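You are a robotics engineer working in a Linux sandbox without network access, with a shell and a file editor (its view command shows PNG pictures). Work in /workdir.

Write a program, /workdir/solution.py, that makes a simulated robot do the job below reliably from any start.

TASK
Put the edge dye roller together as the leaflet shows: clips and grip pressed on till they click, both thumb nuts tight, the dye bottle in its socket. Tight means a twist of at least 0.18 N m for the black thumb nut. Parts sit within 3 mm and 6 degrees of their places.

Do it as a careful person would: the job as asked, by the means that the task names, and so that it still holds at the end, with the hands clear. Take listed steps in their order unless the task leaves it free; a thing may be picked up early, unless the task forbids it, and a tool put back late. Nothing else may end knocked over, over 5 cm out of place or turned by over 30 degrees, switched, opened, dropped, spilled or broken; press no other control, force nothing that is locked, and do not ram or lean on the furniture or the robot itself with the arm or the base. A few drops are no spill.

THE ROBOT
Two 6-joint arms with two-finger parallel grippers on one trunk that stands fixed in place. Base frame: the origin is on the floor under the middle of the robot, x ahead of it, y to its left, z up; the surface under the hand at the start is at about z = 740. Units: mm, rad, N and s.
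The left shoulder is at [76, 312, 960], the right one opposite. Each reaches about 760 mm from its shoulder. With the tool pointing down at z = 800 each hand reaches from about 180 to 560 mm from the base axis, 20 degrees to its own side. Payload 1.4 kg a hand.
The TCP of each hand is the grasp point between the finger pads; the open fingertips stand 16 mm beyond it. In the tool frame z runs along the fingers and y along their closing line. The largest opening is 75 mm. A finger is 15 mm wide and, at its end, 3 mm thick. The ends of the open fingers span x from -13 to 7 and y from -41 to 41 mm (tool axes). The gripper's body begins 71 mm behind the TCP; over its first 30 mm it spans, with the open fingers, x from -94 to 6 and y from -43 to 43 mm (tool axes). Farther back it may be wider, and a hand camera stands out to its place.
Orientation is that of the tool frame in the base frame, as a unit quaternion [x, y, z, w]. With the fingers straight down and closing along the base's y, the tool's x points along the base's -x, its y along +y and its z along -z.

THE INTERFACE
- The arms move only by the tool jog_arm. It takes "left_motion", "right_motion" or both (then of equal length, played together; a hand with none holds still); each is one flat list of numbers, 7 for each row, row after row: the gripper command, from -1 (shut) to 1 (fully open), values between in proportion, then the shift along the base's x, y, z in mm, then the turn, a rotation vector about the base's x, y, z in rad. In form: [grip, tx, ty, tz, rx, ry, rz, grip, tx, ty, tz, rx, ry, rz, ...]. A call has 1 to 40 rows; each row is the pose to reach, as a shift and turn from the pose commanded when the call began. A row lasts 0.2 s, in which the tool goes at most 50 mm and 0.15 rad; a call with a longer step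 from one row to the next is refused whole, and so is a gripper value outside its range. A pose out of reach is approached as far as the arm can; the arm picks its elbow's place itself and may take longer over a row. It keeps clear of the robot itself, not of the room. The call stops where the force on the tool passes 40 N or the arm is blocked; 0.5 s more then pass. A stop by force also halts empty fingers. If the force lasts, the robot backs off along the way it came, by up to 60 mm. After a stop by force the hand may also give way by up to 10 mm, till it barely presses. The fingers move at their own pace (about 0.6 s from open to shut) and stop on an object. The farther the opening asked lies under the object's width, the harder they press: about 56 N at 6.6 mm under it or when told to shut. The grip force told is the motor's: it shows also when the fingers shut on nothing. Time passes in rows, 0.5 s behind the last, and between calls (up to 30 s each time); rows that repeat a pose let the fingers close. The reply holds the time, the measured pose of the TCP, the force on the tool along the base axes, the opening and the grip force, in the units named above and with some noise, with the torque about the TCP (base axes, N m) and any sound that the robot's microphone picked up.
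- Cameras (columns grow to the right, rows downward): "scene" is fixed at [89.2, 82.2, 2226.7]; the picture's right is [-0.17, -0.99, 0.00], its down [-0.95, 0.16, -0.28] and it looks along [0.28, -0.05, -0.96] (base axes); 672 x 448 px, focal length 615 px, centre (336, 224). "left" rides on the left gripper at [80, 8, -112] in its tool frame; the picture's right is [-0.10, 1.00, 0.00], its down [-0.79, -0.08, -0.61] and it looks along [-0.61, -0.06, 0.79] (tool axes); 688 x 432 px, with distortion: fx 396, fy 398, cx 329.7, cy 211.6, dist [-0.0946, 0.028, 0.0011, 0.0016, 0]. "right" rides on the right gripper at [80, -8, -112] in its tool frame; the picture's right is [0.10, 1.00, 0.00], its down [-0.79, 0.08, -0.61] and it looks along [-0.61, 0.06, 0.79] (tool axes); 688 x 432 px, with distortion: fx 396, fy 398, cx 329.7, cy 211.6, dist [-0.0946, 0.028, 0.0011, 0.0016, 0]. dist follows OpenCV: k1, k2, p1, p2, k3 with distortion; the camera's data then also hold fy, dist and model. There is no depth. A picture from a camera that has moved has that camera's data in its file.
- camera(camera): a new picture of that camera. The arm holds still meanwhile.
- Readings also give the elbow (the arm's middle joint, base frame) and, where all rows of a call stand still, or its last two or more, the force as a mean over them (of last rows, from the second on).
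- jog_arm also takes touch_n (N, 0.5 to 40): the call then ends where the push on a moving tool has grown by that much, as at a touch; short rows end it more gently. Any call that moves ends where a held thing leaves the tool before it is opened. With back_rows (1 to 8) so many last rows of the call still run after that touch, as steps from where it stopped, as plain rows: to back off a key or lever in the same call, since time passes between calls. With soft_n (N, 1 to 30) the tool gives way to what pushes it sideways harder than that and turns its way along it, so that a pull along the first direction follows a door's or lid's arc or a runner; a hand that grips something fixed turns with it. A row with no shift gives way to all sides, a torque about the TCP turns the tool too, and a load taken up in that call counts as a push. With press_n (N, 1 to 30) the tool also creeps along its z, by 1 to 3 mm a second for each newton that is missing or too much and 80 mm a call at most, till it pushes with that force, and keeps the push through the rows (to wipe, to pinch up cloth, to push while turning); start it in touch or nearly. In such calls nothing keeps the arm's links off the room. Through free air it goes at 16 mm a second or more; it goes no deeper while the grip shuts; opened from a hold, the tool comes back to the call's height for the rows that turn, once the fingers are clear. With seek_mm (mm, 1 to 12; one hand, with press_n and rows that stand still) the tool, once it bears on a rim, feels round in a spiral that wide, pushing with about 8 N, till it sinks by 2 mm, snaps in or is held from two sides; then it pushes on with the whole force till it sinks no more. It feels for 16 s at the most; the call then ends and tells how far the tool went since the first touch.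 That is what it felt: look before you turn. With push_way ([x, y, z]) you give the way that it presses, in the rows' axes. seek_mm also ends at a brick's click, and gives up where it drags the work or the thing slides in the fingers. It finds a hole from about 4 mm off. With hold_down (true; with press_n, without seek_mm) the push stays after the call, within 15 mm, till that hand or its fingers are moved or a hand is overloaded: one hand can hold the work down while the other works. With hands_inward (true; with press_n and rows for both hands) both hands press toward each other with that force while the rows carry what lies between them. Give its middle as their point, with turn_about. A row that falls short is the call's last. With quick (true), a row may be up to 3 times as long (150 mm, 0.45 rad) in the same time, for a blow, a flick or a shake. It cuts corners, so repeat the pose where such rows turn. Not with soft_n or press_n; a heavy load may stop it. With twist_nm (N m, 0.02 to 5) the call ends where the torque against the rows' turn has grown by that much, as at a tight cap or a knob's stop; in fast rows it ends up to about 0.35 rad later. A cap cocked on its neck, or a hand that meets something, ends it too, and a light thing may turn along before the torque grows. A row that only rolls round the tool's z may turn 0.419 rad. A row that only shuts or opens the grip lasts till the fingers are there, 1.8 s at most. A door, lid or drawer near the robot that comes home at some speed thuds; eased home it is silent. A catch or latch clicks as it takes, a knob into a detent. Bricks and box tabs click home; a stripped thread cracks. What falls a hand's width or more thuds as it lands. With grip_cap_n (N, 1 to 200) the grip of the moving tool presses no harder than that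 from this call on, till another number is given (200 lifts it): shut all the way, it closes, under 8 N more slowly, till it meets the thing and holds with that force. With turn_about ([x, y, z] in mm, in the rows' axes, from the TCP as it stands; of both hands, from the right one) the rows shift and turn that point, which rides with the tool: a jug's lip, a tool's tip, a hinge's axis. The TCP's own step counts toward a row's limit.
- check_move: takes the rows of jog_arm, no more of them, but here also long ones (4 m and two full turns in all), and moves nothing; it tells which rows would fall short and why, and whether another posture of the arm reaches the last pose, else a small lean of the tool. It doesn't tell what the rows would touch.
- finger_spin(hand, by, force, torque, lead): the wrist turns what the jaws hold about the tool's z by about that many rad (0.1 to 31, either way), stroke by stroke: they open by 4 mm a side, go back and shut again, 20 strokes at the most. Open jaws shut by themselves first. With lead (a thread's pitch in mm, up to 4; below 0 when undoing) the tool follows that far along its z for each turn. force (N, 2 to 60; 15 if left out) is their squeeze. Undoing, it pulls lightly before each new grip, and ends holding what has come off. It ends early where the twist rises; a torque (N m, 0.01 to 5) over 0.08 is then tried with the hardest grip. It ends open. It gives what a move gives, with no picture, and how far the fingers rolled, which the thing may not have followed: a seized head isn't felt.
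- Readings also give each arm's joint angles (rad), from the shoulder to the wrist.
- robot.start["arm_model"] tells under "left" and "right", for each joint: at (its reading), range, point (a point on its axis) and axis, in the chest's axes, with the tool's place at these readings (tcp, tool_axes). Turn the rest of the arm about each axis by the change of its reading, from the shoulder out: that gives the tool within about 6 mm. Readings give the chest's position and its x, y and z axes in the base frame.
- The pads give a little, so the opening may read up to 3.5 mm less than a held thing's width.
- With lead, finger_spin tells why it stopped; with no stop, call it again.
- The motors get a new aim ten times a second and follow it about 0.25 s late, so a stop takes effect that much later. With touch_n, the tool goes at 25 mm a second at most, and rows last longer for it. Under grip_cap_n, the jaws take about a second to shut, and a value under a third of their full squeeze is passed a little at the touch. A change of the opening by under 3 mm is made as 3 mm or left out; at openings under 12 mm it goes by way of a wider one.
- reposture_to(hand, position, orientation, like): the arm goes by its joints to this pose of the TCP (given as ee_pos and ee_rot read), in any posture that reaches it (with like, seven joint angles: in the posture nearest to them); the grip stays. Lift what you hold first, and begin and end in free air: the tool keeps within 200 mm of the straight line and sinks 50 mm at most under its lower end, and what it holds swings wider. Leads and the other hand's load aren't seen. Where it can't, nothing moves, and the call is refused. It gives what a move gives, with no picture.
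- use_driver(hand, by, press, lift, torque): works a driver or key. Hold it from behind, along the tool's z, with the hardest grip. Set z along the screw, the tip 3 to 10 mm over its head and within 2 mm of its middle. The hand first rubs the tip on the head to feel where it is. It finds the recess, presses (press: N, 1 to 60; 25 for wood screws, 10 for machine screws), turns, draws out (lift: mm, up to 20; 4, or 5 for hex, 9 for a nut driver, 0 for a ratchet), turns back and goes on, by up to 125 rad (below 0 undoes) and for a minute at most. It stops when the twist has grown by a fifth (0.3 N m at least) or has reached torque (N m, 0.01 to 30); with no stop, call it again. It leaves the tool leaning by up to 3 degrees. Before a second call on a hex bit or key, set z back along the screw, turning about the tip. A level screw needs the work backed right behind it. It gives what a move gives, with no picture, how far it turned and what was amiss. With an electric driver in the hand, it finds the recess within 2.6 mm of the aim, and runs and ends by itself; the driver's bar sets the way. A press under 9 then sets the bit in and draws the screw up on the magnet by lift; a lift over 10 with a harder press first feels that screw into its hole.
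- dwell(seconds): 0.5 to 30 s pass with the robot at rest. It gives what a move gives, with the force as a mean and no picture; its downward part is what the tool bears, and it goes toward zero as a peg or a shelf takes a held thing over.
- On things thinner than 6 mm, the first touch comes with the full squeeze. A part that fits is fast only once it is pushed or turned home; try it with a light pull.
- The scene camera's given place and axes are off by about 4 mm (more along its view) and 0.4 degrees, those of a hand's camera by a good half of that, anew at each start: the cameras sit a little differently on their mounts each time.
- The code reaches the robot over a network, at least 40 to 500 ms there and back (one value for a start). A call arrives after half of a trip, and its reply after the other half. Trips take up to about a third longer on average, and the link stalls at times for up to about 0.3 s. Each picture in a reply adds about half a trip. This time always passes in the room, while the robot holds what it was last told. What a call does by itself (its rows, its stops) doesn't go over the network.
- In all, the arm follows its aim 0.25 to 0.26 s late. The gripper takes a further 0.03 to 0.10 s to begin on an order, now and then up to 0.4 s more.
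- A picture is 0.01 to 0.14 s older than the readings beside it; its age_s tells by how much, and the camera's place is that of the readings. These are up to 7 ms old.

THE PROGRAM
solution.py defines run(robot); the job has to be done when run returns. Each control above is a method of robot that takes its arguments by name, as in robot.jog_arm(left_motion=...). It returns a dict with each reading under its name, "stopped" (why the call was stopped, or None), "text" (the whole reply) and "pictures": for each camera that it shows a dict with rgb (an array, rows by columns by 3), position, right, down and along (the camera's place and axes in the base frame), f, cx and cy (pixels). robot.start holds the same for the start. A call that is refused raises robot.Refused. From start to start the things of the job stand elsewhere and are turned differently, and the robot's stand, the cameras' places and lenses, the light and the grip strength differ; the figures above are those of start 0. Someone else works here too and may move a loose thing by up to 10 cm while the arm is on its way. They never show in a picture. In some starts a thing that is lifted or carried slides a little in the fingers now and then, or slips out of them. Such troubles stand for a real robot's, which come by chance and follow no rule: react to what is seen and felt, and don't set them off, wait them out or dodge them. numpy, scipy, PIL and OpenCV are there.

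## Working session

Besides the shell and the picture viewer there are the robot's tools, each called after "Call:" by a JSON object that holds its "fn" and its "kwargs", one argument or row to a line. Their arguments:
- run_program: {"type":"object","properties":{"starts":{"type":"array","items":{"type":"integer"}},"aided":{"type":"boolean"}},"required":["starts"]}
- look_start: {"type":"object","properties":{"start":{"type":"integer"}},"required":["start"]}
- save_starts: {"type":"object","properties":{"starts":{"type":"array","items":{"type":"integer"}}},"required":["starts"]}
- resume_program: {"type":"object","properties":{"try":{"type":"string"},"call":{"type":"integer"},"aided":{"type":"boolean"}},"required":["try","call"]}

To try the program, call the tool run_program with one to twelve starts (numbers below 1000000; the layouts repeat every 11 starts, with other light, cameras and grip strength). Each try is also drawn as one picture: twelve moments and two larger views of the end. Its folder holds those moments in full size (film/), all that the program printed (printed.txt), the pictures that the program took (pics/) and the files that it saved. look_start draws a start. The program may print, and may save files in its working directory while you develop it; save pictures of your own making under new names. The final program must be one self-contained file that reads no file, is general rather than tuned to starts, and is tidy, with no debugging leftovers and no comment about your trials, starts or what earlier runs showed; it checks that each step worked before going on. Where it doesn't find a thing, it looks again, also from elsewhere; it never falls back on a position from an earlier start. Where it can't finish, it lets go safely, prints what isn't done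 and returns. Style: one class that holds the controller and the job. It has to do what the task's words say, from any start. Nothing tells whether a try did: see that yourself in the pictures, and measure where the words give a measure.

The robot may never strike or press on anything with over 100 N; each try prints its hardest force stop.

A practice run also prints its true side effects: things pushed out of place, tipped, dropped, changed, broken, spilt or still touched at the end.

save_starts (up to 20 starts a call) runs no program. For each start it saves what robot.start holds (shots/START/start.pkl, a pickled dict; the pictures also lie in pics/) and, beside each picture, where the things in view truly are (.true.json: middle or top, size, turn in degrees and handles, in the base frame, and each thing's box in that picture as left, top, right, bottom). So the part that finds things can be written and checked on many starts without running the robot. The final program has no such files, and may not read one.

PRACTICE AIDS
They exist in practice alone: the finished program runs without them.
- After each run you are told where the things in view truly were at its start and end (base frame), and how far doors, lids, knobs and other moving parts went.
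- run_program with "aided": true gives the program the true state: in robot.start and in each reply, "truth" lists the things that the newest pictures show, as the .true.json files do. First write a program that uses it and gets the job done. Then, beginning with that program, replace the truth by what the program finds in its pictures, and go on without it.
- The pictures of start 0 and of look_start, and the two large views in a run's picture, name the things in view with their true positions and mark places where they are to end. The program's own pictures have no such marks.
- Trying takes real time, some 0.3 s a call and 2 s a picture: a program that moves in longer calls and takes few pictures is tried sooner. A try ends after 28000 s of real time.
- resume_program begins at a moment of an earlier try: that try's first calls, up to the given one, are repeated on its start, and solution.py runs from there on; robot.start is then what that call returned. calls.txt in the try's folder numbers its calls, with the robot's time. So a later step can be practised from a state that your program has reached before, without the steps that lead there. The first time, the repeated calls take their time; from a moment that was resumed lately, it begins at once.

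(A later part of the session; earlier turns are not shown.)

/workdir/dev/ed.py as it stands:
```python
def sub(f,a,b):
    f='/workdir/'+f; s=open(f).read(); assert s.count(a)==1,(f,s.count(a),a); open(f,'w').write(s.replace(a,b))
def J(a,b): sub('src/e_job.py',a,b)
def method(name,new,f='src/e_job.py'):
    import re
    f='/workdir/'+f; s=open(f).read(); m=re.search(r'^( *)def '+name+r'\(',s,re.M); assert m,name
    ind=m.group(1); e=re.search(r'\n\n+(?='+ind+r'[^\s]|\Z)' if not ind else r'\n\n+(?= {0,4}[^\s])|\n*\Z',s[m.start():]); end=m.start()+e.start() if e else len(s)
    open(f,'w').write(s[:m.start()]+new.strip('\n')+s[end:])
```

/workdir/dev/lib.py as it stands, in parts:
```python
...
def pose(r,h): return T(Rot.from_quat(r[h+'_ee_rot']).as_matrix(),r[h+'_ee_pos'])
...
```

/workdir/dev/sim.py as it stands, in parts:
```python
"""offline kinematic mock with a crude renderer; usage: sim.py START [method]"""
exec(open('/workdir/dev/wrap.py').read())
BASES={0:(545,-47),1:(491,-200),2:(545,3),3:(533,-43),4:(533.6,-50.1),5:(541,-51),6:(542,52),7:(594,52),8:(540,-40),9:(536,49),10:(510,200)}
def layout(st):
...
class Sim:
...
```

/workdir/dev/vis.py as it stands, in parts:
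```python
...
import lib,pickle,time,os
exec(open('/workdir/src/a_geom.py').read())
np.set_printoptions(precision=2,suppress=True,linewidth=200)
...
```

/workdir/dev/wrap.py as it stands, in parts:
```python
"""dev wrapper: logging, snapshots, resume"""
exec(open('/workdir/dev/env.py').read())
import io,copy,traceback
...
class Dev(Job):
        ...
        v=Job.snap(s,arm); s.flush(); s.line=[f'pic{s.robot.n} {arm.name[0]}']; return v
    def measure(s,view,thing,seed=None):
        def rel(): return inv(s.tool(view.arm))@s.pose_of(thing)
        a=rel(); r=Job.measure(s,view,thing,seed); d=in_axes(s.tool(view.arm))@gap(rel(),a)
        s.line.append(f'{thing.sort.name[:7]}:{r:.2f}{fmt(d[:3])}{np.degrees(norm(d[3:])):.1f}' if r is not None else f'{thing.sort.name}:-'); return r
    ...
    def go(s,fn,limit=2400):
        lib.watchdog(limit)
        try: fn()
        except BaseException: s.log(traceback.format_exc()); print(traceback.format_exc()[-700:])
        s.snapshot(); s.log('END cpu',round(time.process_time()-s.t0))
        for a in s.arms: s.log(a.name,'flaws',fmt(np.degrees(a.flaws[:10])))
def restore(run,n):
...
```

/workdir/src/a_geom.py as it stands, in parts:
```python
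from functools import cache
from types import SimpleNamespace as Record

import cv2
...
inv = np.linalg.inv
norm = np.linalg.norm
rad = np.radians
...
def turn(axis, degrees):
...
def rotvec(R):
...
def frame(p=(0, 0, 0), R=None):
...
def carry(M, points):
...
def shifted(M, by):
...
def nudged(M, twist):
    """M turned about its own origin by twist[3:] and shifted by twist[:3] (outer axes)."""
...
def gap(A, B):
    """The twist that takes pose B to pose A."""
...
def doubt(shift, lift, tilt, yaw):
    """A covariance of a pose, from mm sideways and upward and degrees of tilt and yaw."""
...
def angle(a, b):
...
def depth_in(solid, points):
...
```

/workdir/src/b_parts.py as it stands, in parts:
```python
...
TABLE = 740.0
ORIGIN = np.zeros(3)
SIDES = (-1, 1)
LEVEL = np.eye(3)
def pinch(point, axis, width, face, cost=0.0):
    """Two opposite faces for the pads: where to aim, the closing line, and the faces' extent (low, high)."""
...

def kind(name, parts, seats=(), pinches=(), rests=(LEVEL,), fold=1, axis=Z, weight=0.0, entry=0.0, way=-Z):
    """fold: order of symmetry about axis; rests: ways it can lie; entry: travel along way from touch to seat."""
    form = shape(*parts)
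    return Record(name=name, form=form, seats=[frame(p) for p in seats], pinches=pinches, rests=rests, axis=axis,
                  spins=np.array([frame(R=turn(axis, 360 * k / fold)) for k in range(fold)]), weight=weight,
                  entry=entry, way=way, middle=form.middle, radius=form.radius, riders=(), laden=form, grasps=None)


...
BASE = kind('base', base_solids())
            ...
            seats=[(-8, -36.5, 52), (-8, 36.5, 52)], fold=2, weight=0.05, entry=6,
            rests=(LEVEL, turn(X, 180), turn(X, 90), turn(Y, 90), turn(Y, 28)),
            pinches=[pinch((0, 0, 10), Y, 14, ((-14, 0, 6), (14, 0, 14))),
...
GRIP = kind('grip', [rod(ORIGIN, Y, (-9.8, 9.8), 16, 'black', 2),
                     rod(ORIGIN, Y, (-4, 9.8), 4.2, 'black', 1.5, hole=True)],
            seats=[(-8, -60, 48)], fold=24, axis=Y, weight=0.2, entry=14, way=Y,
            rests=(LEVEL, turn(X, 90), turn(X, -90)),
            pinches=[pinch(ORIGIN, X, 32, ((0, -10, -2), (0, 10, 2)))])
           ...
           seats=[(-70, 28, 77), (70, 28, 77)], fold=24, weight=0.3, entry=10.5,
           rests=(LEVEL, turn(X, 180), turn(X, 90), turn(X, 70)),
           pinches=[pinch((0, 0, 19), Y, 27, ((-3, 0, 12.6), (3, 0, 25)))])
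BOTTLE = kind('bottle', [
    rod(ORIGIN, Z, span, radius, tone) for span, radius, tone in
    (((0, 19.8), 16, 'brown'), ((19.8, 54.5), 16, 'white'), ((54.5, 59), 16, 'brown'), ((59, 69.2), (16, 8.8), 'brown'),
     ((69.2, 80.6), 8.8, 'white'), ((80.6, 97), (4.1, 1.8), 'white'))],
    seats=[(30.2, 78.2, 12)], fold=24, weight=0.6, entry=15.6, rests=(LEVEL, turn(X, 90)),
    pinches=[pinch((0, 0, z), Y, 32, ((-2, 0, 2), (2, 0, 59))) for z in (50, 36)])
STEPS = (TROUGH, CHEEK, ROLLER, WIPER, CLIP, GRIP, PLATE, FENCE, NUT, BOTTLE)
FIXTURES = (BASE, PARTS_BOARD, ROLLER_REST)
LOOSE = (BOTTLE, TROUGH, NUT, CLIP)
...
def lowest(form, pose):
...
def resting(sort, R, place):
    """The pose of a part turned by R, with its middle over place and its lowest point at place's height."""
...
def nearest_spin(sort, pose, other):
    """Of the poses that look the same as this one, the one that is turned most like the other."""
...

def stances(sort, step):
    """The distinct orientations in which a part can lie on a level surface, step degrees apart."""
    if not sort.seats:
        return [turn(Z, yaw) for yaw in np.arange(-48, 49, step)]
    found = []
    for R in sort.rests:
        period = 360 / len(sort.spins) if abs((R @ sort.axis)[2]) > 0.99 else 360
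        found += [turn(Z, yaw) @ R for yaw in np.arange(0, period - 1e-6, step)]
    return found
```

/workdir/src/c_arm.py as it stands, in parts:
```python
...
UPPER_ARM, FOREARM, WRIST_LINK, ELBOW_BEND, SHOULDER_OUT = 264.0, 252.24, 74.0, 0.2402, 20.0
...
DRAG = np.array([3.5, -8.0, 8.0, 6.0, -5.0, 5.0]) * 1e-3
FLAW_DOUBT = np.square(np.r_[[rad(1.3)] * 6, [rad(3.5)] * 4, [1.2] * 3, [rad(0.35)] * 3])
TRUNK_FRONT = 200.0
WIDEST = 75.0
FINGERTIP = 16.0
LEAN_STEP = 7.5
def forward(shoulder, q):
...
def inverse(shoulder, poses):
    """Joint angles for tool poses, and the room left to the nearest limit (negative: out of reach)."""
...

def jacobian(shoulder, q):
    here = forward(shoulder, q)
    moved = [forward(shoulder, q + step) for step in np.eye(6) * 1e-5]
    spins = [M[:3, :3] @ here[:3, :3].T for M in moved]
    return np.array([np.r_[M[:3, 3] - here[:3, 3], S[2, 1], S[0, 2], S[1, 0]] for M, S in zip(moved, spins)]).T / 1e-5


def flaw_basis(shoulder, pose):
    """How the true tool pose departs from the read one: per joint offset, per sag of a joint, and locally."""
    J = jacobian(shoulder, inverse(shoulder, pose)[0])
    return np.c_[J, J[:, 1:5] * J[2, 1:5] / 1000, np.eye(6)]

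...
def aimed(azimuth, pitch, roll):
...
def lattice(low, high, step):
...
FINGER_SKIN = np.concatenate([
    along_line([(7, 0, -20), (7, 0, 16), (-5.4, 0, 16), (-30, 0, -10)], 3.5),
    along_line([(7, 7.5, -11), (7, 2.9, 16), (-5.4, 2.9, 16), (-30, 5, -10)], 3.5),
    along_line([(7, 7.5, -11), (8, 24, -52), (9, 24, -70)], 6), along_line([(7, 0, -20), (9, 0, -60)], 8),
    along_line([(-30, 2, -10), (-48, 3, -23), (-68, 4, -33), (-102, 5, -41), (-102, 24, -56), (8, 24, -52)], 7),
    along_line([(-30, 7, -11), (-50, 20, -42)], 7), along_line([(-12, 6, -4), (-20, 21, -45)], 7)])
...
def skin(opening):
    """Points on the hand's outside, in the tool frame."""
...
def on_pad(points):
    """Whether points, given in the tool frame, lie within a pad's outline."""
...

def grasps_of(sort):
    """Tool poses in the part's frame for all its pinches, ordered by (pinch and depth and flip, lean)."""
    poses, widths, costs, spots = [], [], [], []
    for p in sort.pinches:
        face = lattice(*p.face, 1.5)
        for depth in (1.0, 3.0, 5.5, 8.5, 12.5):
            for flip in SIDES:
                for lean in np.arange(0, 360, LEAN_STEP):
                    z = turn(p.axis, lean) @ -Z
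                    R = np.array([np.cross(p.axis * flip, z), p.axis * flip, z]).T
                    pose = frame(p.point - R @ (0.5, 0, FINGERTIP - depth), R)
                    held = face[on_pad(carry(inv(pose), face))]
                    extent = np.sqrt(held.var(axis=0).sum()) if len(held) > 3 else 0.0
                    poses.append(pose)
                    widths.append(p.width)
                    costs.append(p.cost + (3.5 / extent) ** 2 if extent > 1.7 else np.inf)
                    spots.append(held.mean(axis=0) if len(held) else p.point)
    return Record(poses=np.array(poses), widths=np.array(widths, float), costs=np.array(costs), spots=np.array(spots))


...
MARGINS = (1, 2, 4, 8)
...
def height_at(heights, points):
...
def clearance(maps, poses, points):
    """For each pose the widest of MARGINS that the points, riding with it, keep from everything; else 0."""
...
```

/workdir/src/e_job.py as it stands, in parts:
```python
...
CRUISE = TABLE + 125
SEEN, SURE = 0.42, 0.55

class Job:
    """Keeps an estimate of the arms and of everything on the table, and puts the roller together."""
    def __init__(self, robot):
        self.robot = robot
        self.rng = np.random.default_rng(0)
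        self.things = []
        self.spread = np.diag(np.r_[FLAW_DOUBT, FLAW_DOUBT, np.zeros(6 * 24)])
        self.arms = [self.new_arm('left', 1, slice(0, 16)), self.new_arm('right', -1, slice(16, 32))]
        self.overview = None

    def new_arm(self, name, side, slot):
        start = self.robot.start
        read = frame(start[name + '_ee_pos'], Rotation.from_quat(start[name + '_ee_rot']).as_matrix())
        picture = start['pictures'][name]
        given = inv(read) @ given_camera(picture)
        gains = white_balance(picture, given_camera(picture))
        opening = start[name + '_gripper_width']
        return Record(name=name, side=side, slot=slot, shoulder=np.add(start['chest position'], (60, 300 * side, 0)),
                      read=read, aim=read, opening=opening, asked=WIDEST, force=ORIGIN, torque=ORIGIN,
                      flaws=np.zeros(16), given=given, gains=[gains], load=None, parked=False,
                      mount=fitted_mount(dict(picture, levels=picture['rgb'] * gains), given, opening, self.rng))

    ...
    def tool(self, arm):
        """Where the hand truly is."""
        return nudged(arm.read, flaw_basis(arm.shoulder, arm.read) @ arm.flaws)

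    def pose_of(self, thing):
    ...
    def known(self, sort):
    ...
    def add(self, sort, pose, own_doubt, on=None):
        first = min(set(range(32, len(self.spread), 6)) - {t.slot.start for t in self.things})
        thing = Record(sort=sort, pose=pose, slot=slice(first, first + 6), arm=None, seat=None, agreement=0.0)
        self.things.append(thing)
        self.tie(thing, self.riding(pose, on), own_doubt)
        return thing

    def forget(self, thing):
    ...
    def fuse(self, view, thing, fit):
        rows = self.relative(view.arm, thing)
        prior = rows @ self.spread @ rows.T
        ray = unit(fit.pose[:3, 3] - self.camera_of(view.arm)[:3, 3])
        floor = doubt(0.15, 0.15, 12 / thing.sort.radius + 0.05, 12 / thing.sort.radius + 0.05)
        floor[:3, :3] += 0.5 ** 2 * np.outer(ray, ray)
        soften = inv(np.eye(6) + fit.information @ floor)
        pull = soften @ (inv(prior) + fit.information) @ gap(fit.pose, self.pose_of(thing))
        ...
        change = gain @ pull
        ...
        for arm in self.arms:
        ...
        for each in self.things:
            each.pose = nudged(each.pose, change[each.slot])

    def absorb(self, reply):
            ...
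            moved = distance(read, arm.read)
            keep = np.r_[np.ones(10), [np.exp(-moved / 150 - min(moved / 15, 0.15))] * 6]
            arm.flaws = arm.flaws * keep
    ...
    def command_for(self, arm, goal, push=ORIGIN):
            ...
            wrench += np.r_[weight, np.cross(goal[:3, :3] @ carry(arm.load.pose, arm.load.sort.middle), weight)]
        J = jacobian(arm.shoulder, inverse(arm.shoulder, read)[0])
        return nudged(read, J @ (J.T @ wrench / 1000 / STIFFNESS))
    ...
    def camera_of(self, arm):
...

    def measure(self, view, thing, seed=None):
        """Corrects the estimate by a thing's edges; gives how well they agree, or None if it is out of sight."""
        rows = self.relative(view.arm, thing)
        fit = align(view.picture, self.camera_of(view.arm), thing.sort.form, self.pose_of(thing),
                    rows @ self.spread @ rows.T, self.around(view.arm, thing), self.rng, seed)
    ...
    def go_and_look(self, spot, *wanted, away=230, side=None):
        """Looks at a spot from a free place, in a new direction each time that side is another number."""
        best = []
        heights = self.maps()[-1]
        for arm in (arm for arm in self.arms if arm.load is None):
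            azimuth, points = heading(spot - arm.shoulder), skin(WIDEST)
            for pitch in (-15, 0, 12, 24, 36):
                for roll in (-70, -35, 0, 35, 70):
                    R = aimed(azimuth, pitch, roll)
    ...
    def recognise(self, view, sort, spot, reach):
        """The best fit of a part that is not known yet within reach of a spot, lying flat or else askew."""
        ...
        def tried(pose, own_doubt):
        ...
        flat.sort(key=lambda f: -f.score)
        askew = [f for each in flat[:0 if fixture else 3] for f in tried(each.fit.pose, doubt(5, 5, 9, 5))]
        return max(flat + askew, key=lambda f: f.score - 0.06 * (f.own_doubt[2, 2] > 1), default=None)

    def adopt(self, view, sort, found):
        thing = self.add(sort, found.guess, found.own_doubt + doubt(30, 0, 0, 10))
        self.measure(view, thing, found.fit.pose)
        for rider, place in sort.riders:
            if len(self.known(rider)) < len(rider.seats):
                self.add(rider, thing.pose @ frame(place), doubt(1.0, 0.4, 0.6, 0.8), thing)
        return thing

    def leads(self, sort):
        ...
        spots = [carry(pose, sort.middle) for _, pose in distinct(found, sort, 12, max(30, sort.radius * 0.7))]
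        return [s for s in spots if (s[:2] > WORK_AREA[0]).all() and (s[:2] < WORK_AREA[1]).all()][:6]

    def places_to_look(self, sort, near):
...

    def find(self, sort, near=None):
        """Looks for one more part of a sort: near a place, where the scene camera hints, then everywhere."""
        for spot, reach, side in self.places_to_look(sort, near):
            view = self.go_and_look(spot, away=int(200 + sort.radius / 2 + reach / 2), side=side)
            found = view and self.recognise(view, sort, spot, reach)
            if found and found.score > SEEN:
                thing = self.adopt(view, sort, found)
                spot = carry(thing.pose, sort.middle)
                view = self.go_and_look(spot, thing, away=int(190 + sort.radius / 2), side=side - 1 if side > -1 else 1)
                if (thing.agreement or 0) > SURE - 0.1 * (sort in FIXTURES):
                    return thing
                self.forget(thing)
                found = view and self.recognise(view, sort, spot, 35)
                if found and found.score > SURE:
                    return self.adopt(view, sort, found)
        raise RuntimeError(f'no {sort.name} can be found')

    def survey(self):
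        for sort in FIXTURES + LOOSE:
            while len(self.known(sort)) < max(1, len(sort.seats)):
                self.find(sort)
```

```bash
cd /workdir; python3 - <<'E'
import sys; sys.path.insert(0,'/workdir/dev')
from ed import *
C='src/c_arm.py'
sub(C,'''FLAW_DOUBT = np.square(np.r_[[rad(1.3)] * 6, [rad(3.5)] * 4, [1.2] * 3, [rad(0.35)] * 3])
''','''FLAW_DOUBT = np.square(np.r_[[rad(1.9)] * 6, [rad(2.4)] * 4, [2.2] * 3, [rad(0.7)] * 3, [1.9 / 300] * 9,
                             [1.0] * 3, [rad(0.2)] * 3])
FLAWS = len(FLAW_DOUBT)
''')
method('flaw_basis','''
def joint_flaws(shoulder, pose):
    J = jacobian(shoulder, inverse(shoulder, pose)[0])
    return np.c_[J, J[:, 1:5] * J[2, 1:5] / 1000]


@cache
def mid_flaws(*shoulder):
    middle = np.add(shoulder, (340, -50 * np.sign(shoulder[1]), -110))
    return middle, joint_flaws(np.array(shoulder), frame(middle, aimed(0, 10, 0))) * np.repeat((1, 0), 3)[:, None]


def flaw_basis(shoulder, pose):
    """How the true tool pose departs from the read one: by the joints' offsets and sag, by a shift and turn of the
    whole arm, by a warp of its space, and by what is left over here and now."""
    middle, there = mid_flaws(*shoulder)
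    warp = np.kron(pose[:3, 3] - middle, np.eye(6, 3))
    return np.c_[joint_flaws(shoulder, pose) - there, np.eye(6), warp, np.eye(6)]
''',C)
method('jacobian','''
def jacobian(shoulder, q):
    here = forward(shoulder, q)
    outward, across = np.array([np.cos(q[0]), np.sin(q[0]), 0]), np.array([-np.sin(q[0]), np.cos(q[0]), 0])
    a, b, t = q[1], q[1] + q[2] - ELBOW_BEND, q[1] + q[2] + q[3]
    links = [SHOULDER_OUT * outward] + [size * (np.sin(lean) * outward + np.cos(lean) * Z)
                                        for size, lean in ((UPPER_ARM, a), (FOREARM, b), (WRIST_LINK, t))]
    pivots = shoulder + np.cumsum([np.zeros(3), *links, np.zeros(3)], axis=0)
    axes = np.array([Z, across, across, across, np.sin(t) * Z - np.cos(t) * outward, -here[:3, 2]])
    return np.r_[np.cross(axes, here[:3, 3] - pivots).T, axes.T]
''',C)
method('grasps_of','''
def grasp(sort, p, pose):
    """A tool pose in a part's frame, with the middle of the pads' hold and a cost for how weak that is."""
    face = lattice(*p.face, 1.5)
    held = face[on_pad(carry(inv(pose), face))]
    extent = np.sqrt(held.var(axis=0).sum()) if len(held) > 3 else 0.0
    points = carry(pose, np.r_[skin(p.width + 3), skin(p.width + 10)])
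    points = points[norm(points - sort.middle, axis=1) < sort.radius + 2]
    free = extent > 1.7 and not any((depth_in(solid, points) > -1.2).any() for solid in sort.form.solids)
    return Record(pose=pose, pinch=p, spot=held.mean(axis=0) if len(held) else p.point,
                  cost=p.cost + (3.5 / extent) ** 2 if free else np.inf)


def grasps_of(sort):
    """All grasps of a part; those that follow each other differ by one step of lean about the closing line."""
    if sort.grasps is None:
        sort.grasps = []
        for p, depth, flip, lean in product(sort.pinches, (1, 3, 5.5, 8.5, 12.5), SIDES, np.arange(0, 360, LEAN_STEP)):
            z = turn(p.axis, lean) @ -Z
            R = np.array([np.cross(p.axis * flip, z), p.axis * flip, z]).T
            sort.grasps.append(grasp(sort, p, frame(p.point - R @ (0.5, 0, FINGERTIP - depth), R)))
    return sort.grasps
''',C)
sub('src/a_geom.py','from functools import cache\n','from functools import cache\nfrom itertools import product\n')
B='src/b_parts.py'
sub(B,'rests=(LEVEL,), fold=1,','rests=(LEVEL,), falls=(), fold=1,')
sub(B,'''    """fold: order of symmetry about axis; rests: ways it can lie; entry: travel along way from touch to seat."""''',
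'''    """rests: ways to set it down; falls: other ways it may lie; fold: order of its symmetry about axis;
    entry: its travel along way from the first touch to its seat."""''')
sub(B,'rests=rests, axis=axis,','rests=rests, falls=falls,\n                  axis=axis, round=fold > 2,')
sub(B,"rests=(LEVEL, turn(X, 180), turn(X, 90), turn(Y, 90), turn(Y, 28)),","rests=(LEVEL, turn(X, 180), turn(X, 90)), falls=(turn(Y, 90), turn(Y, 28)),")
sub(B,"rests=(LEVEL, turn(X, 180), turn(X, 90), turn(X, 70)),","rests=(LEVEL, turn(X, 180), turn(X, 90)), falls=(turn(X, 70),),")
sub(B,'def stances(sort, step):','def stances(sort, step, fallen=True):')
sub(B,'    for R in sort.rests:','    for R in sort.rests + sort.falls * fallen:')
J('''np.zeros(6 * 24)])
        self.arms = [self.new_arm('left', 1, slice(0, 16)), self.new_arm('right', -1, slice(16, 32))]''','''np.zeros(6 * 20)])
        self.arms = [self.new_arm('left', 1, slice(0, FLAWS)), self.new_arm('right', -1, slice(FLAWS, 2 * FLAWS))]''')
J('flaws=np.zeros(16)','flaws=np.zeros(FLAWS)')
J('range(32, len','range(2 * FLAWS, len')
J('np.r_[np.ones(10), [np.exp','np.r_[np.ones(FLAWS - 6), [np.exp')
J('''            each.pose = nudged(each.pose, change[each.slot])
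''','''            twist, axis = change[each.slot], each.pose[:3, :3] @ each.sort.axis * each.sort.round
            each.pose = nudged(each.pose, np.r_[twist[:3], twist[3:] - axis * (axis @ twist[3:])])
''')
J('''        askew = [f for each in flat[:0 if fixture else 3] for f in tried(each.fit.pose, doubt(5, 5, 9, 5))]
''','''        heights = self.maps()[-1]
        askew = [f for each in flat[:0 if fixture else 3]
                 if height_at(heights, carry(each.fit.pose, sort.form.corners)).max() > TABLE + MARGINS[-1] + 2
                 for f in tried(each.fit.pose, doubt(5, 5, 9, 5)) if lowest(sort.form, f.fit.pose) > TABLE - 6]
''')
J('''        self.measure(view, thing, found.fit.pose)
        for rider, place in sort.riders:
            if len(self.known(rider)) < len(rider.seats):
                self.add(rider, thing.pose @ frame(place), doubt(1.0, 0.4, 0.6, 0.8), thing)
        return thing
''','''        self.measure(view, thing, found.fit.pose, sort.laden)
        thing.agreement = None
        return thing
''')
J('def measure(self, view, thing, seed=None):','def measure(self, view, thing, seed=None, form=None):')
J('self.camera_of(view.arm), thing.sort.form, self.pose_of(thing),','self.camera_of(view.arm), form or thing.sort.form, self.pose_of(thing),')
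sub('dev/wrap.py','''def measure(s,view,thing,seed=None):''','''def measure(s,view,thing,*k):''')
sub('dev/wrap.py','Job.measure(s,view,thing,seed)','Job.measure(s,view,thing,*k)')
sub('dev/wrap.py','a.flaws[:10]','a.flaws[:6]')
J("return [s for s in spots if (s[:2] > WORK_AREA[0]).all() and (s[:2] < WORK_AREA[1]).all()][:6]",
  "return [s for s in spots if s[0] > WORK_AREA[0, 0] and min(norm(s - a.shoulder) for a in self.arms) < 745][:6]")
method('find','''
    def find(self, sort, near=None):
        """Looks for one more thing of a sort: near a place, where the scene camera hints, then everywhere."""
        for spot, reach, side in self.places_to_look(sort, near):
            view = self.go_and_look(spot, away=int(200 + sort.radius / 2 + reach / 2), side=side)
            found = view and self.recognise(view, sort, spot, reach)
            if not found or found.score < SEEN:
                continue
            thing = self.adopt(view, sort, found)
            for rider, place in sort.riders:
                self.add(rider, thing.pose @ frame(place), doubt(1.0, 0.4, 0.6, 0.8), thing)
            if sort in FIXTURES and found.score > SURE:
                return thing
            spot = carry(thing.pose, sort.middle)
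            view = self.go_and_look(spot, thing, away=int(190 + sort.radius / 2), side=side - 1 if side > -1 else 1)
            if sort in FIXTURES or (thing.agreement or 0) > max(SURE, found.score - 0.12):
                return thing
            self.forget(thing)
            found = view and self.recognise(view, sort, spot, 35)
            if found and found.score > SURE:
                return self.adopt(view, sort, found)
        raise RuntimeError(f'no {sort.name} can be found')
''')
J('SEEN, SURE = 0.42, 0.55','SEEN, SURE = 0.4, 0.52\nPICK_GAP, RELEASE_GAP = 6.0, 4.0')
open('src/e_job.py','a').write('''
    # ------------------------------------------------------------ planning

    def grasp_costs(self, sort, grasps, poses, maps, finger_gap, steepest, run_up=ORIGIN):
        """What it costs each arm to hold a part at each pose by each grasp, and the best spin of the part for that."""
        turned = np.array(poses)[:, None] @ sort.spins
        local = np.array([g.pose for g in grasps])
        own, widths, spots = (np.array(v) for v in zip(*[(g.cost, g.pinch.width, g.spot) for g in grasps]))
        up = turned[..., 2, :3]
        n, s, g = np.nonzero((np.abs(up @ local[:, :3, 1].T) < np.sin(rad(steepest)))
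                             & (up @ local[:, :3, 2].T < -0.2) & np.isfinite(own))
        tools = turned[n, s] @ local[g]
        before = tools.copy()
        before[:, :3, 3] += run_up
        above = before.copy()
        above[:, 2, 3] += 25
        room = np.array([np.min([inverse(arm.shoulder, p)[1] for p in (tools, before, above)], axis=0)
                         for arm in self.arms])
        free = np.zeros(len(tools))
        for width in set(widths):
            k = np.flatnonzero((widths[g] == width) & (room.max(axis=0) > 0.03))
            points = np.r_[skin(min(width + 2 * finger_gap, WIDEST)), skin(width)[:2 * len(FINGER_SKIN):2]]
            free[k] = clearance(maps, tools[k], points)
            if abs(run_up[1]) > 1:
                free[k] = np.minimum(free[k], clearance(maps, before[k], points))
        overhang = np.einsum('kij,kj->ki', turned[n, s, :3, :3], sort.middle - spots[g])
        twist = sort.weight * (np.cross(overhang, Z) * tools[:, :3, 1]).sum(axis=1)
        cost = (own[g] + np.interp(free, (0, *MARGINS), (np.inf, 5, 1.6, 0.4, 0)) + (twist / 25) ** 2
                + 2 * (1 + tools[:, 2, 2]) + 4 * tools[:, 2, 1] ** 2
                + np.where(room > 0.03, 40 * np.maximum(0.25 - room, 0) ** 2 + 0.03 / np.maximum(room, 0.03), np.inf))
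        table = np.full((len(turned), 2, len(grasps), len(sort.spins)), np.inf, np.float32)
        table[n, :, g, s] = np.nan_to_num(cost.T, nan=np.inf, posinf=np.inf)
        return table.min(axis=3), table.argmin(axis=3)

    def free_spots(self, thing, maps):
        """A few places on the bare table, with room around them, to set a part down."""
        room = cv2.distanceTransform((maps[0] < TABLE + 2).astype(np.uint8), cv2.DIST_L2, 3)
        spots = lattice((290, -520, TABLE), (560, 520, TABLE), 15)
        wide = height_at(room, spots) - thing.sort.radius
        base = self.known(BASE)[0].pose[:3, 3]
        in_the_way = np.exp(-((spots[:, 1] - base[1]) / 130) ** 2) * (thing.sort is BOTTLE)
        worth = np.minimum(wide, 65) - np.abs(spots[:, 1]) / 25 - np.abs(spots[:, 0] - 380) / 8 - 40 * in_the_way
        chosen = []
        for k in np.argsort(-worth):
            if wide[k] > 25 and len(chosen) < 4 and all(norm(spots[k] - other) > 130 for other in chosen):
                chosen.append(spots[k])
        return chosen

    def plan(self, thing, seat, held=None, aside=False):
        """The first move on the cheapest way of a part to its seat, by way of the table where it must be.

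        held: the arm and grasp that already hold it; aside: the first move has to end on the table."""
        sort, maps = thing.sort, self.maps(thing)
        grasps = grasps_of(sort)
        if held:
            grasps = grasps + [held.grasp]
            start = np.full((2, len(grasps)), np.inf)
            start[int(held.arm is self.arms[1]), -1] = 0
        else:
            (start,), (spin,) = self.grasp_costs(sort, grasps, [thing.pose], maps, PICK_GAP, 22)
        goals = [self.seat_pose(sort, seat)]
        (fit,), (end_spin,) = self.grasp_costs(sort, grasps, goals, maps, RELEASE_GAP, 46, -sort.way * (sort.entry + 6))
        total = start + fit + (np.inf if aside else 0)
        a, g = np.unravel_index(total.argmin(), total.shape)
        goal, cost = goals[0] @ sort.spins[end_spin[a, g]], total[a, g]
        if cost > 14:
            goals = [resting(sort, R, spot) for spot in self.free_spots(thing, maps)
                     for R in stances(sort, 30, fallen=False)]
            take, spins = self.grasp_costs(sort, grasps, goals, maps, PICK_GAP, 8)
            leans = round(360 / LEAN_STEP)
            tips = (0, -1, 1, -2, 2) if sort in LOOSE or sort is GRIP else (0,)
            index = np.arange(len(grasps))
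            like = np.array([np.where(index < len(sort.grasps), index // leans * leans + (index + k) % leans, index)
                             for k in tips])
            put = take[:, :, like] + 0.7 * np.square(tips)[:, None]
            to_go = fit
            for _ in range(3):
                onward = put.min(axis=2) + 10 + np.minimum((take + to_go).min(axis=(1, 2)), 1000)[:, None, None]
                to_go = np.minimum(fit, onward.min(axis=0))
            if (start + onward).min() < min(cost, np.inf if aside else 1000):
                n, a, g = np.unravel_index((start + onward).argmin(), onward.shape)
                other = like[put[n, a, :, g].argmin(), g]
                goal = goals[n] @ sort.spins[spins[n, a, other]] @ grasps[other].pose @ inv(grasps[g].pose)
                goal, cost, seat = shifted(goal, Z * (TABLE - lowest(sort.form, goal))), (start + onward).min(), None
        if not np.isfinite(cost):
            return None
        return Record(arm=self.arms[a], grasp=grasps[g], spin=None if held else sort.spins[spin[a, g]], goal=goal,
                      seat=seat, cost=cost)

    def seat_pose(self, sort, seat):
        return self.known(BASE)[0].pose @ sort.seats[seat]
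''')
E
cat > tmp/t6.py <<'E'
exec(open('/workdir/dev/sim.py').read().split("if __name__")[0])
BASES.update({10:(482.5,199),1:(483,-199),8:(533,-50),6:(534,50),0:(533,-50),2:(533,0),3:(533,-50),4:(533,-50),5:(533,-50),7:(583,50),9:(533,50)})
q=np.array([.3,.5,1.4,.7,.3,-.5]); sh=np.array([60,300,960.]); Jn=np.array([gap(forward(sh,q+e*1e-6),forward(sh,q))/1e-6 for e in np.eye(6)]).T; assert abs(Jn-jacobian(sh,q)).max()<1e-2
for st in map(int,sys.argv[1:]):
    j=Job(Sim(st)); o=f'L{st}'; t0=time.time()
    for s,M in layout(st): j.add(s,M,doubt(1,1,1,1))
    b=j.things[0].pose
    for t in list(j.things):
        if t.sort in LOOSE and (abs(t.pose[:2,3]-b[:2,3])<(85,105)).all(): j.forget(t); j.add(t.sort,resting(t.sort,LEVEL,np.array([330,200,740.])),doubt(1,1,1,1))
    for sort in STEPS:
        for seat in range(len(sort.seats)):
            t=[t for t in j.known(sort) if t.seat is None][0]; o+=f' {sort.name[:3]}:'
            for k in range(4):
                m=j.plan(t,seat)
                if m is None: o+='NONE'; break
                T=m.goal@m.grasp.pose; o+=f'{m.arm.name[0]}{m.cost:.0f}/{angle(T[:3,2],-Z):.0f}'; t.pose=m.goal
                if m.seat is not None: break
                o+='>'; R=min(stances(sort,2,False),key=lambda R:norm(rotvec(nearest_spin(sort,frame(R=R),t.pose)[:3,:3]@t.pose[:3,:3].T))); t.pose=resting(sort,R,np.r_[carry(t.pose,sort.middle)[:2],740])
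            t.pose=j.seat_pose(sort,seat); t.seat=seat
    print(o,round(time.time()-t0),flush=True)
E
(timeout 500 python3 tmp/t6.py 0 1 2 3 4 > tmp/o1.txt 2>&1 & timeout 500 python3 tmp/t6.py 5 6 7 8 9 10 > tmp/o2.txt 2>&1; wait); cat tmp/o1.txt tmp/o2.txt
```

```text
L0 tro:l3/38 che:l3/45 che:l2/30 rol:r1/23 wip:l7/45 cli:NONE cli:l21/30>r7/23 gri:r2/8 pla:r7/23 fen:r2/30 nut:r1/8 nut:r3/45 bot:l1/30 4
L1 tro:r2/8 che:l12/15>r2/15 che:l3/53 rol:r1/0 wip:l21/30>r5/15 cli:r5/0 cli:NONE gri:r1/0 pla:r4/8 fen:r1/15 nut:r1/0 nut:r2/38 bot:r3/45 2
L2 tro:l2/30 che:l2/38 che:l2/23 rol:r1/30 wip:l7/38 cli:NONE cli:l6/8 gri:r3/45 pla:NONE fen:r2/30 nut:l1/8 nut:l2/38 bot:l14/8>l2/60 3
L3 tro:l3/38 che:l3/45 che:l2/30 rol:r1/23 wip:l7/45 cli:l20/38>r4/8 cli:l7/30 gri:r2/15 pla:r7/23 fen:r2/30 nut:r2/30 nut:r3/45 bot:l2/53 2
L4 tro:l20/38>r2/23 che:l3/45 che:l2/30 rol:r1/23 wip:l7/45 cli:l8/45 cli:l39/0>l25/45>r7/23 gri:r2/15 pla:r7/23 fen:r2/30 nut:r1/8 nut:r2/38 bot:l1/30 3
L5 tro:l3/38 che:l3/45 che:l2/30 rol:r1/23 wip:l7/45 cli:r8/45 cli:NONE gri:r2/15 pla:r7/23 fen:r2/30 nut:l2/38 nut:r2/38 bot:l3/53 3
L6 tro:l2/30 che:l2/30 che:l1/15 rol:l1/38 wip:l6/30 cli:r8/38 cli:l5/0 gri:r3/38 pla:NONE fen:r4/38 nut:l3/45 nut:r4/53 bot:l15/15>l2/60 2
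L7 tro:l2/30 che:l2/38 che:l2/30 rol:r2/45 wip:l7/38 cli:l8/38 cli:l9/30 gri:r3/33 pla:NONE fen:r3/53 nut:r2/38 nut:r17/53>l3/45 bot:l2/45 2
L8 tro:l4/38 che:l3/45 che:l2/30 rol:r1/23 wip:l7/45 cli:r4/8 cli:l7/30 gri:r2/15 pla:r7/23 fen:r2/30 nut:NONE nut:r25/45>l3/68 bot:l1/38 3
L9 tro:l2/23 che:l2/30 che:l1/15 rol:r1/38 wip:l6/30 cli:l29/30>l7/23 cli:l8/45 gri:r3/38 pla:NONE fen:r3/45 nut:l1/0 nut:r5/45 bot:l1/23 2
L10 tro:l3/38 che:l1/8 che:l1/8 rol:l1/23 wip:l7/15 cli:l3/0 cli:l9/8 gri:r6/45 pla:r26/0>l8/0 fen:r12/8>l1/8 nut:r3/45 nut:l2/23 bot:l0/0 1
```

```bash
cd /workdir; ls -la . src dev tmp runs | head -120; wc -l src/*.py dev/*.py
```

```text
.:
total 40
drwxr-xr-x  9 agent agent 4096 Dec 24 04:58 .
drwxr-xr-x 22 root  root  4096 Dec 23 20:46 ..
drwxr-xr-x  3 agent agent 4096 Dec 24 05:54 dev
drwxr-xr-x  2 agent agent 4096 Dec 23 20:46 pics
drwxr-xr-x 29 agent agent 4096 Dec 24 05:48 runs
drwxr-xr-x 22 agent agent 4096 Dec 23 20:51 shots
-rw-r--r--  1 agent agent   95 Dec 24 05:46 solution.py
drwxr-xr-x  2 agent agent 4096 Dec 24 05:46 src
drwxr-xr-x  3 agent agent 4096 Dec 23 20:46 start0
drwxr-xr-x  2 agent agent 4096 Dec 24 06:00 tmp

dev:
total 50872
drwxr-xr-x 3 agent agent     4096 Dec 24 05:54 .
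drwxr-xr-x 9 agent agent     4096 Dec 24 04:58 ..
drwxr-xr-x 2 agent agent     4096 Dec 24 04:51 __pycache__
-rw-r--r-- 1 agent agent     4615 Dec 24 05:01 ba.py
-rw-r--r-- 1 agent agent    14071 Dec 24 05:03 ba_state.pkl
-rw-r--r-- 1 agent agent      540 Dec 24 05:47 ed.py
-rw-r--r-- 1 agent agent     1322 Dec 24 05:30 env.py
-rw-r--r-- 1 agent agent     3815 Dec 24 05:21 fing.py
-rw-r--r-- 1 agent agent     4716 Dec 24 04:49 lib.py
-rw-r--r-- 1 agent agent     1582 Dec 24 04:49 mock.py
-rw-r--r-- 1 agent agent     6795 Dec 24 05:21 mounts.pkl
-rw-r--r-- 1 agent agent     1051 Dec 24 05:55 ov.py
-rw-r--r-- 1 agent agent     3823 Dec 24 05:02 shapes0.py
-rw-r--r-- 1 agent agent      462 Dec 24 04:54 sheet.py
-rw-r--r-- 1 agent agent     4969 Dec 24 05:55 sim.py
-rw-r--r-- 1 agent agent 51987421 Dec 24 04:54 survey.pkl
-rw-r--r-- 1 agent agent     2361 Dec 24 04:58 vis.py
-rw-r--r-- 1 agent agent     4389 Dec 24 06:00 wrap.py

runs:
total 116
drwxr-xr-x 29 agent agent 4096 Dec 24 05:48 .
drwxr-xr-x  9 agent agent 4096 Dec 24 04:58 ..
drwxr-xr-x  3 agent agent 4096 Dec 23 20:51 002_start1
drwxr-xr-x  4 agent agent 4096 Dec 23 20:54 003_start0
drwxr-xr-x  4 agent agent 4096 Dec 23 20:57 004_start0
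drwxr-xr-x  4 agent agent 4096 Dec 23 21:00 005_start4
drwxr-xr-x  4 agent agent 4096 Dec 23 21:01 006_start4
drwxr-xr-x  4 agent agent 4096 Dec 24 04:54 007_start4
drwxr-xr-x  4 agent agent 4096 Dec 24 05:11 008_start15
drwxr-xr-x  4 agent agent 4096 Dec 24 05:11 008_start4
drwxr-xr-x  4 agent agent 4096 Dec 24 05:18 009_start15
drwxr-xr-x  4 agent agent 4096 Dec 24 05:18 009_start4
drwxr-xr-x  4 agent agent 4096 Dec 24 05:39 010_start0
drwxr-xr-x  4 agent agent 4096 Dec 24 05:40 010_start1
drwxr-xr-x  4 agent agent 4096 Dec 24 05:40 010_start10
drwxr-xr-x  4 agent agent 4096 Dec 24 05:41 010_start2
drwxr-xr-x  4 agent agent 4096 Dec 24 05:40 010_start3
drwxr-xr-x  4 agent agent 4096 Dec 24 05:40 010_start4
drwxr-xr-x  4 agent agent 4096 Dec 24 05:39 010_start5
drwxr-xr-x  4 agent agent 4096 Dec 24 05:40 010_start6
drwxr-xr-x  4 agent agent 4096 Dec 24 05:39 010_start7
drwxr-xr-x  4 agent agent 4096 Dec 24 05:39 010_start8
drwxr-xr-x  4 agent agent 4096 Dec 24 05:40 010_start9
drwxr-xr-x  5 agent agent 4096 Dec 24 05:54 011_start0
drwxr-xr-x  5 agent agent 4096 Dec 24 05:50 011_start1
drwxr-xr-x  5 agent agent 4096 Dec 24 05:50 011_start10
drwxr-xr-x  5 agent agent 4096 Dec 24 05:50 011_start6
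drwxr-xr-x  5 agent agent 4096 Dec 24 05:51 011_start8
drwxr-xr-x  4 agent agent 4096 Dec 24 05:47 sim4

src:
total 88
drwxr-xr-x 2 agent agent  4096 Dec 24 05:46 .
drwxr-xr-x 9 agent agent  4096 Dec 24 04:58 ..
-rw-r--r-- 1 agent agent 14576 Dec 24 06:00 a_geom.py
-rw-r--r-- 1 agent agent  8879 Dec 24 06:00 b_parts.py
-rw-r--r-- 1 agent agent 11690 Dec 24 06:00 c_arm.py
-rw-r--r-- 1 agent agent 10112 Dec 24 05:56 d_see.py
-rw-r--r-- 1 agent agent 25618 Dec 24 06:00 e_job.py

tmp:
total 19060
drwxr-xr-x 2 agent agent    4096 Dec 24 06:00 .
drwxr-xr-x 9 agent agent    4096 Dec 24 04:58 ..
-rw-r--r-- 1 agent agent 2438436 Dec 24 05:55 a.png
-rw-r--r-- 1 agent agent 3972671 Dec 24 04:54 b.png
-rw-r--r-- 1 agent agent     796 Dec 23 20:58 basepos.py
-rw-r--r-- 1 agent agent 3937915 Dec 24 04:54 c.png
-rw-r--r-- 1 agent agent 3396982 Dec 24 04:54 d.png
-rw-r--r-- 1 agent agent   39144 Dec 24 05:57 fl0.pkl
-rw-r--r-- 1 agent agent   27759 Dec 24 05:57 fl6.pkl
-rw-r--r-- 1 agent agent    1560 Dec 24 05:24 k.py
-rw-r--r-- 1 agent agent    5468 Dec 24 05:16 log.pkl
-rw-r--r-- 1 agent agent 1845616 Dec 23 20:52 m0.png
-rw-r--r-- 1 agent agent 1886447 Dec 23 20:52 m1.png
-rw-r--r-- 1 agent agent 1834772 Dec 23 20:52 m2.png
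-rw-r--r-- 1 agent agent     581 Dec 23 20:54 mont.py
-rw-r--r-- 1 agent agent   32354 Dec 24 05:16 mv.pkl
-rw-r--r-- 1 agent agent     713 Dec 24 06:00 o1.txt
-rw-r--r-- 1 agent agent     836 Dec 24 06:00 o2.txt
-rw-r--r-- 1 agent agent      64 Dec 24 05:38 park.py
-rw-r--r-- 1 agent agent     680 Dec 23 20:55 reach.py
-rw-r--r-- 1 agent agent    1366 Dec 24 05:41 sc.py
-rw-r--r-- 1 agent agent    4167 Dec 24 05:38 scene.pkl
-rw-r--r-- 1 agent agent     462 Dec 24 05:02 t1.py
-rw-r--r-- 1 agent agent    1309 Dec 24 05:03 t2.py
-rw-r--r-- 1 agent agent     694 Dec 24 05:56 t3.py
-rw-r--r-- 1 agent agent    1528 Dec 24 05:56 t4.py
-rw-r--r-- 1 agent agent    1962 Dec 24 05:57 t5.py
-rw-r--r-- 1 agent agent    1475 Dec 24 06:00 t6.py
-rw-r--r-- 1 agent agent     677 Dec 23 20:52 tri.py
-rw-r--r-- 1 agent agent     736 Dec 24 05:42 v1.py
   340 src/a_geom.py
   152 src/b_parts.py
   229 src/c_arm.py
   190 src/d_see.py
   478 src/e_job.py
    67 dev/ba.py
     8 dev/ed.py
    17 dev/env.py
    61 dev/fing.py
    86 dev/lib.py
    26 dev/mock.py
    12 dev/ov.py
    54 dev/shapes0.py
     9 dev/sheet.py
    72 dev/sim.py
    44 dev/vis.py
    71 dev/wrap.py
  1916 total
```

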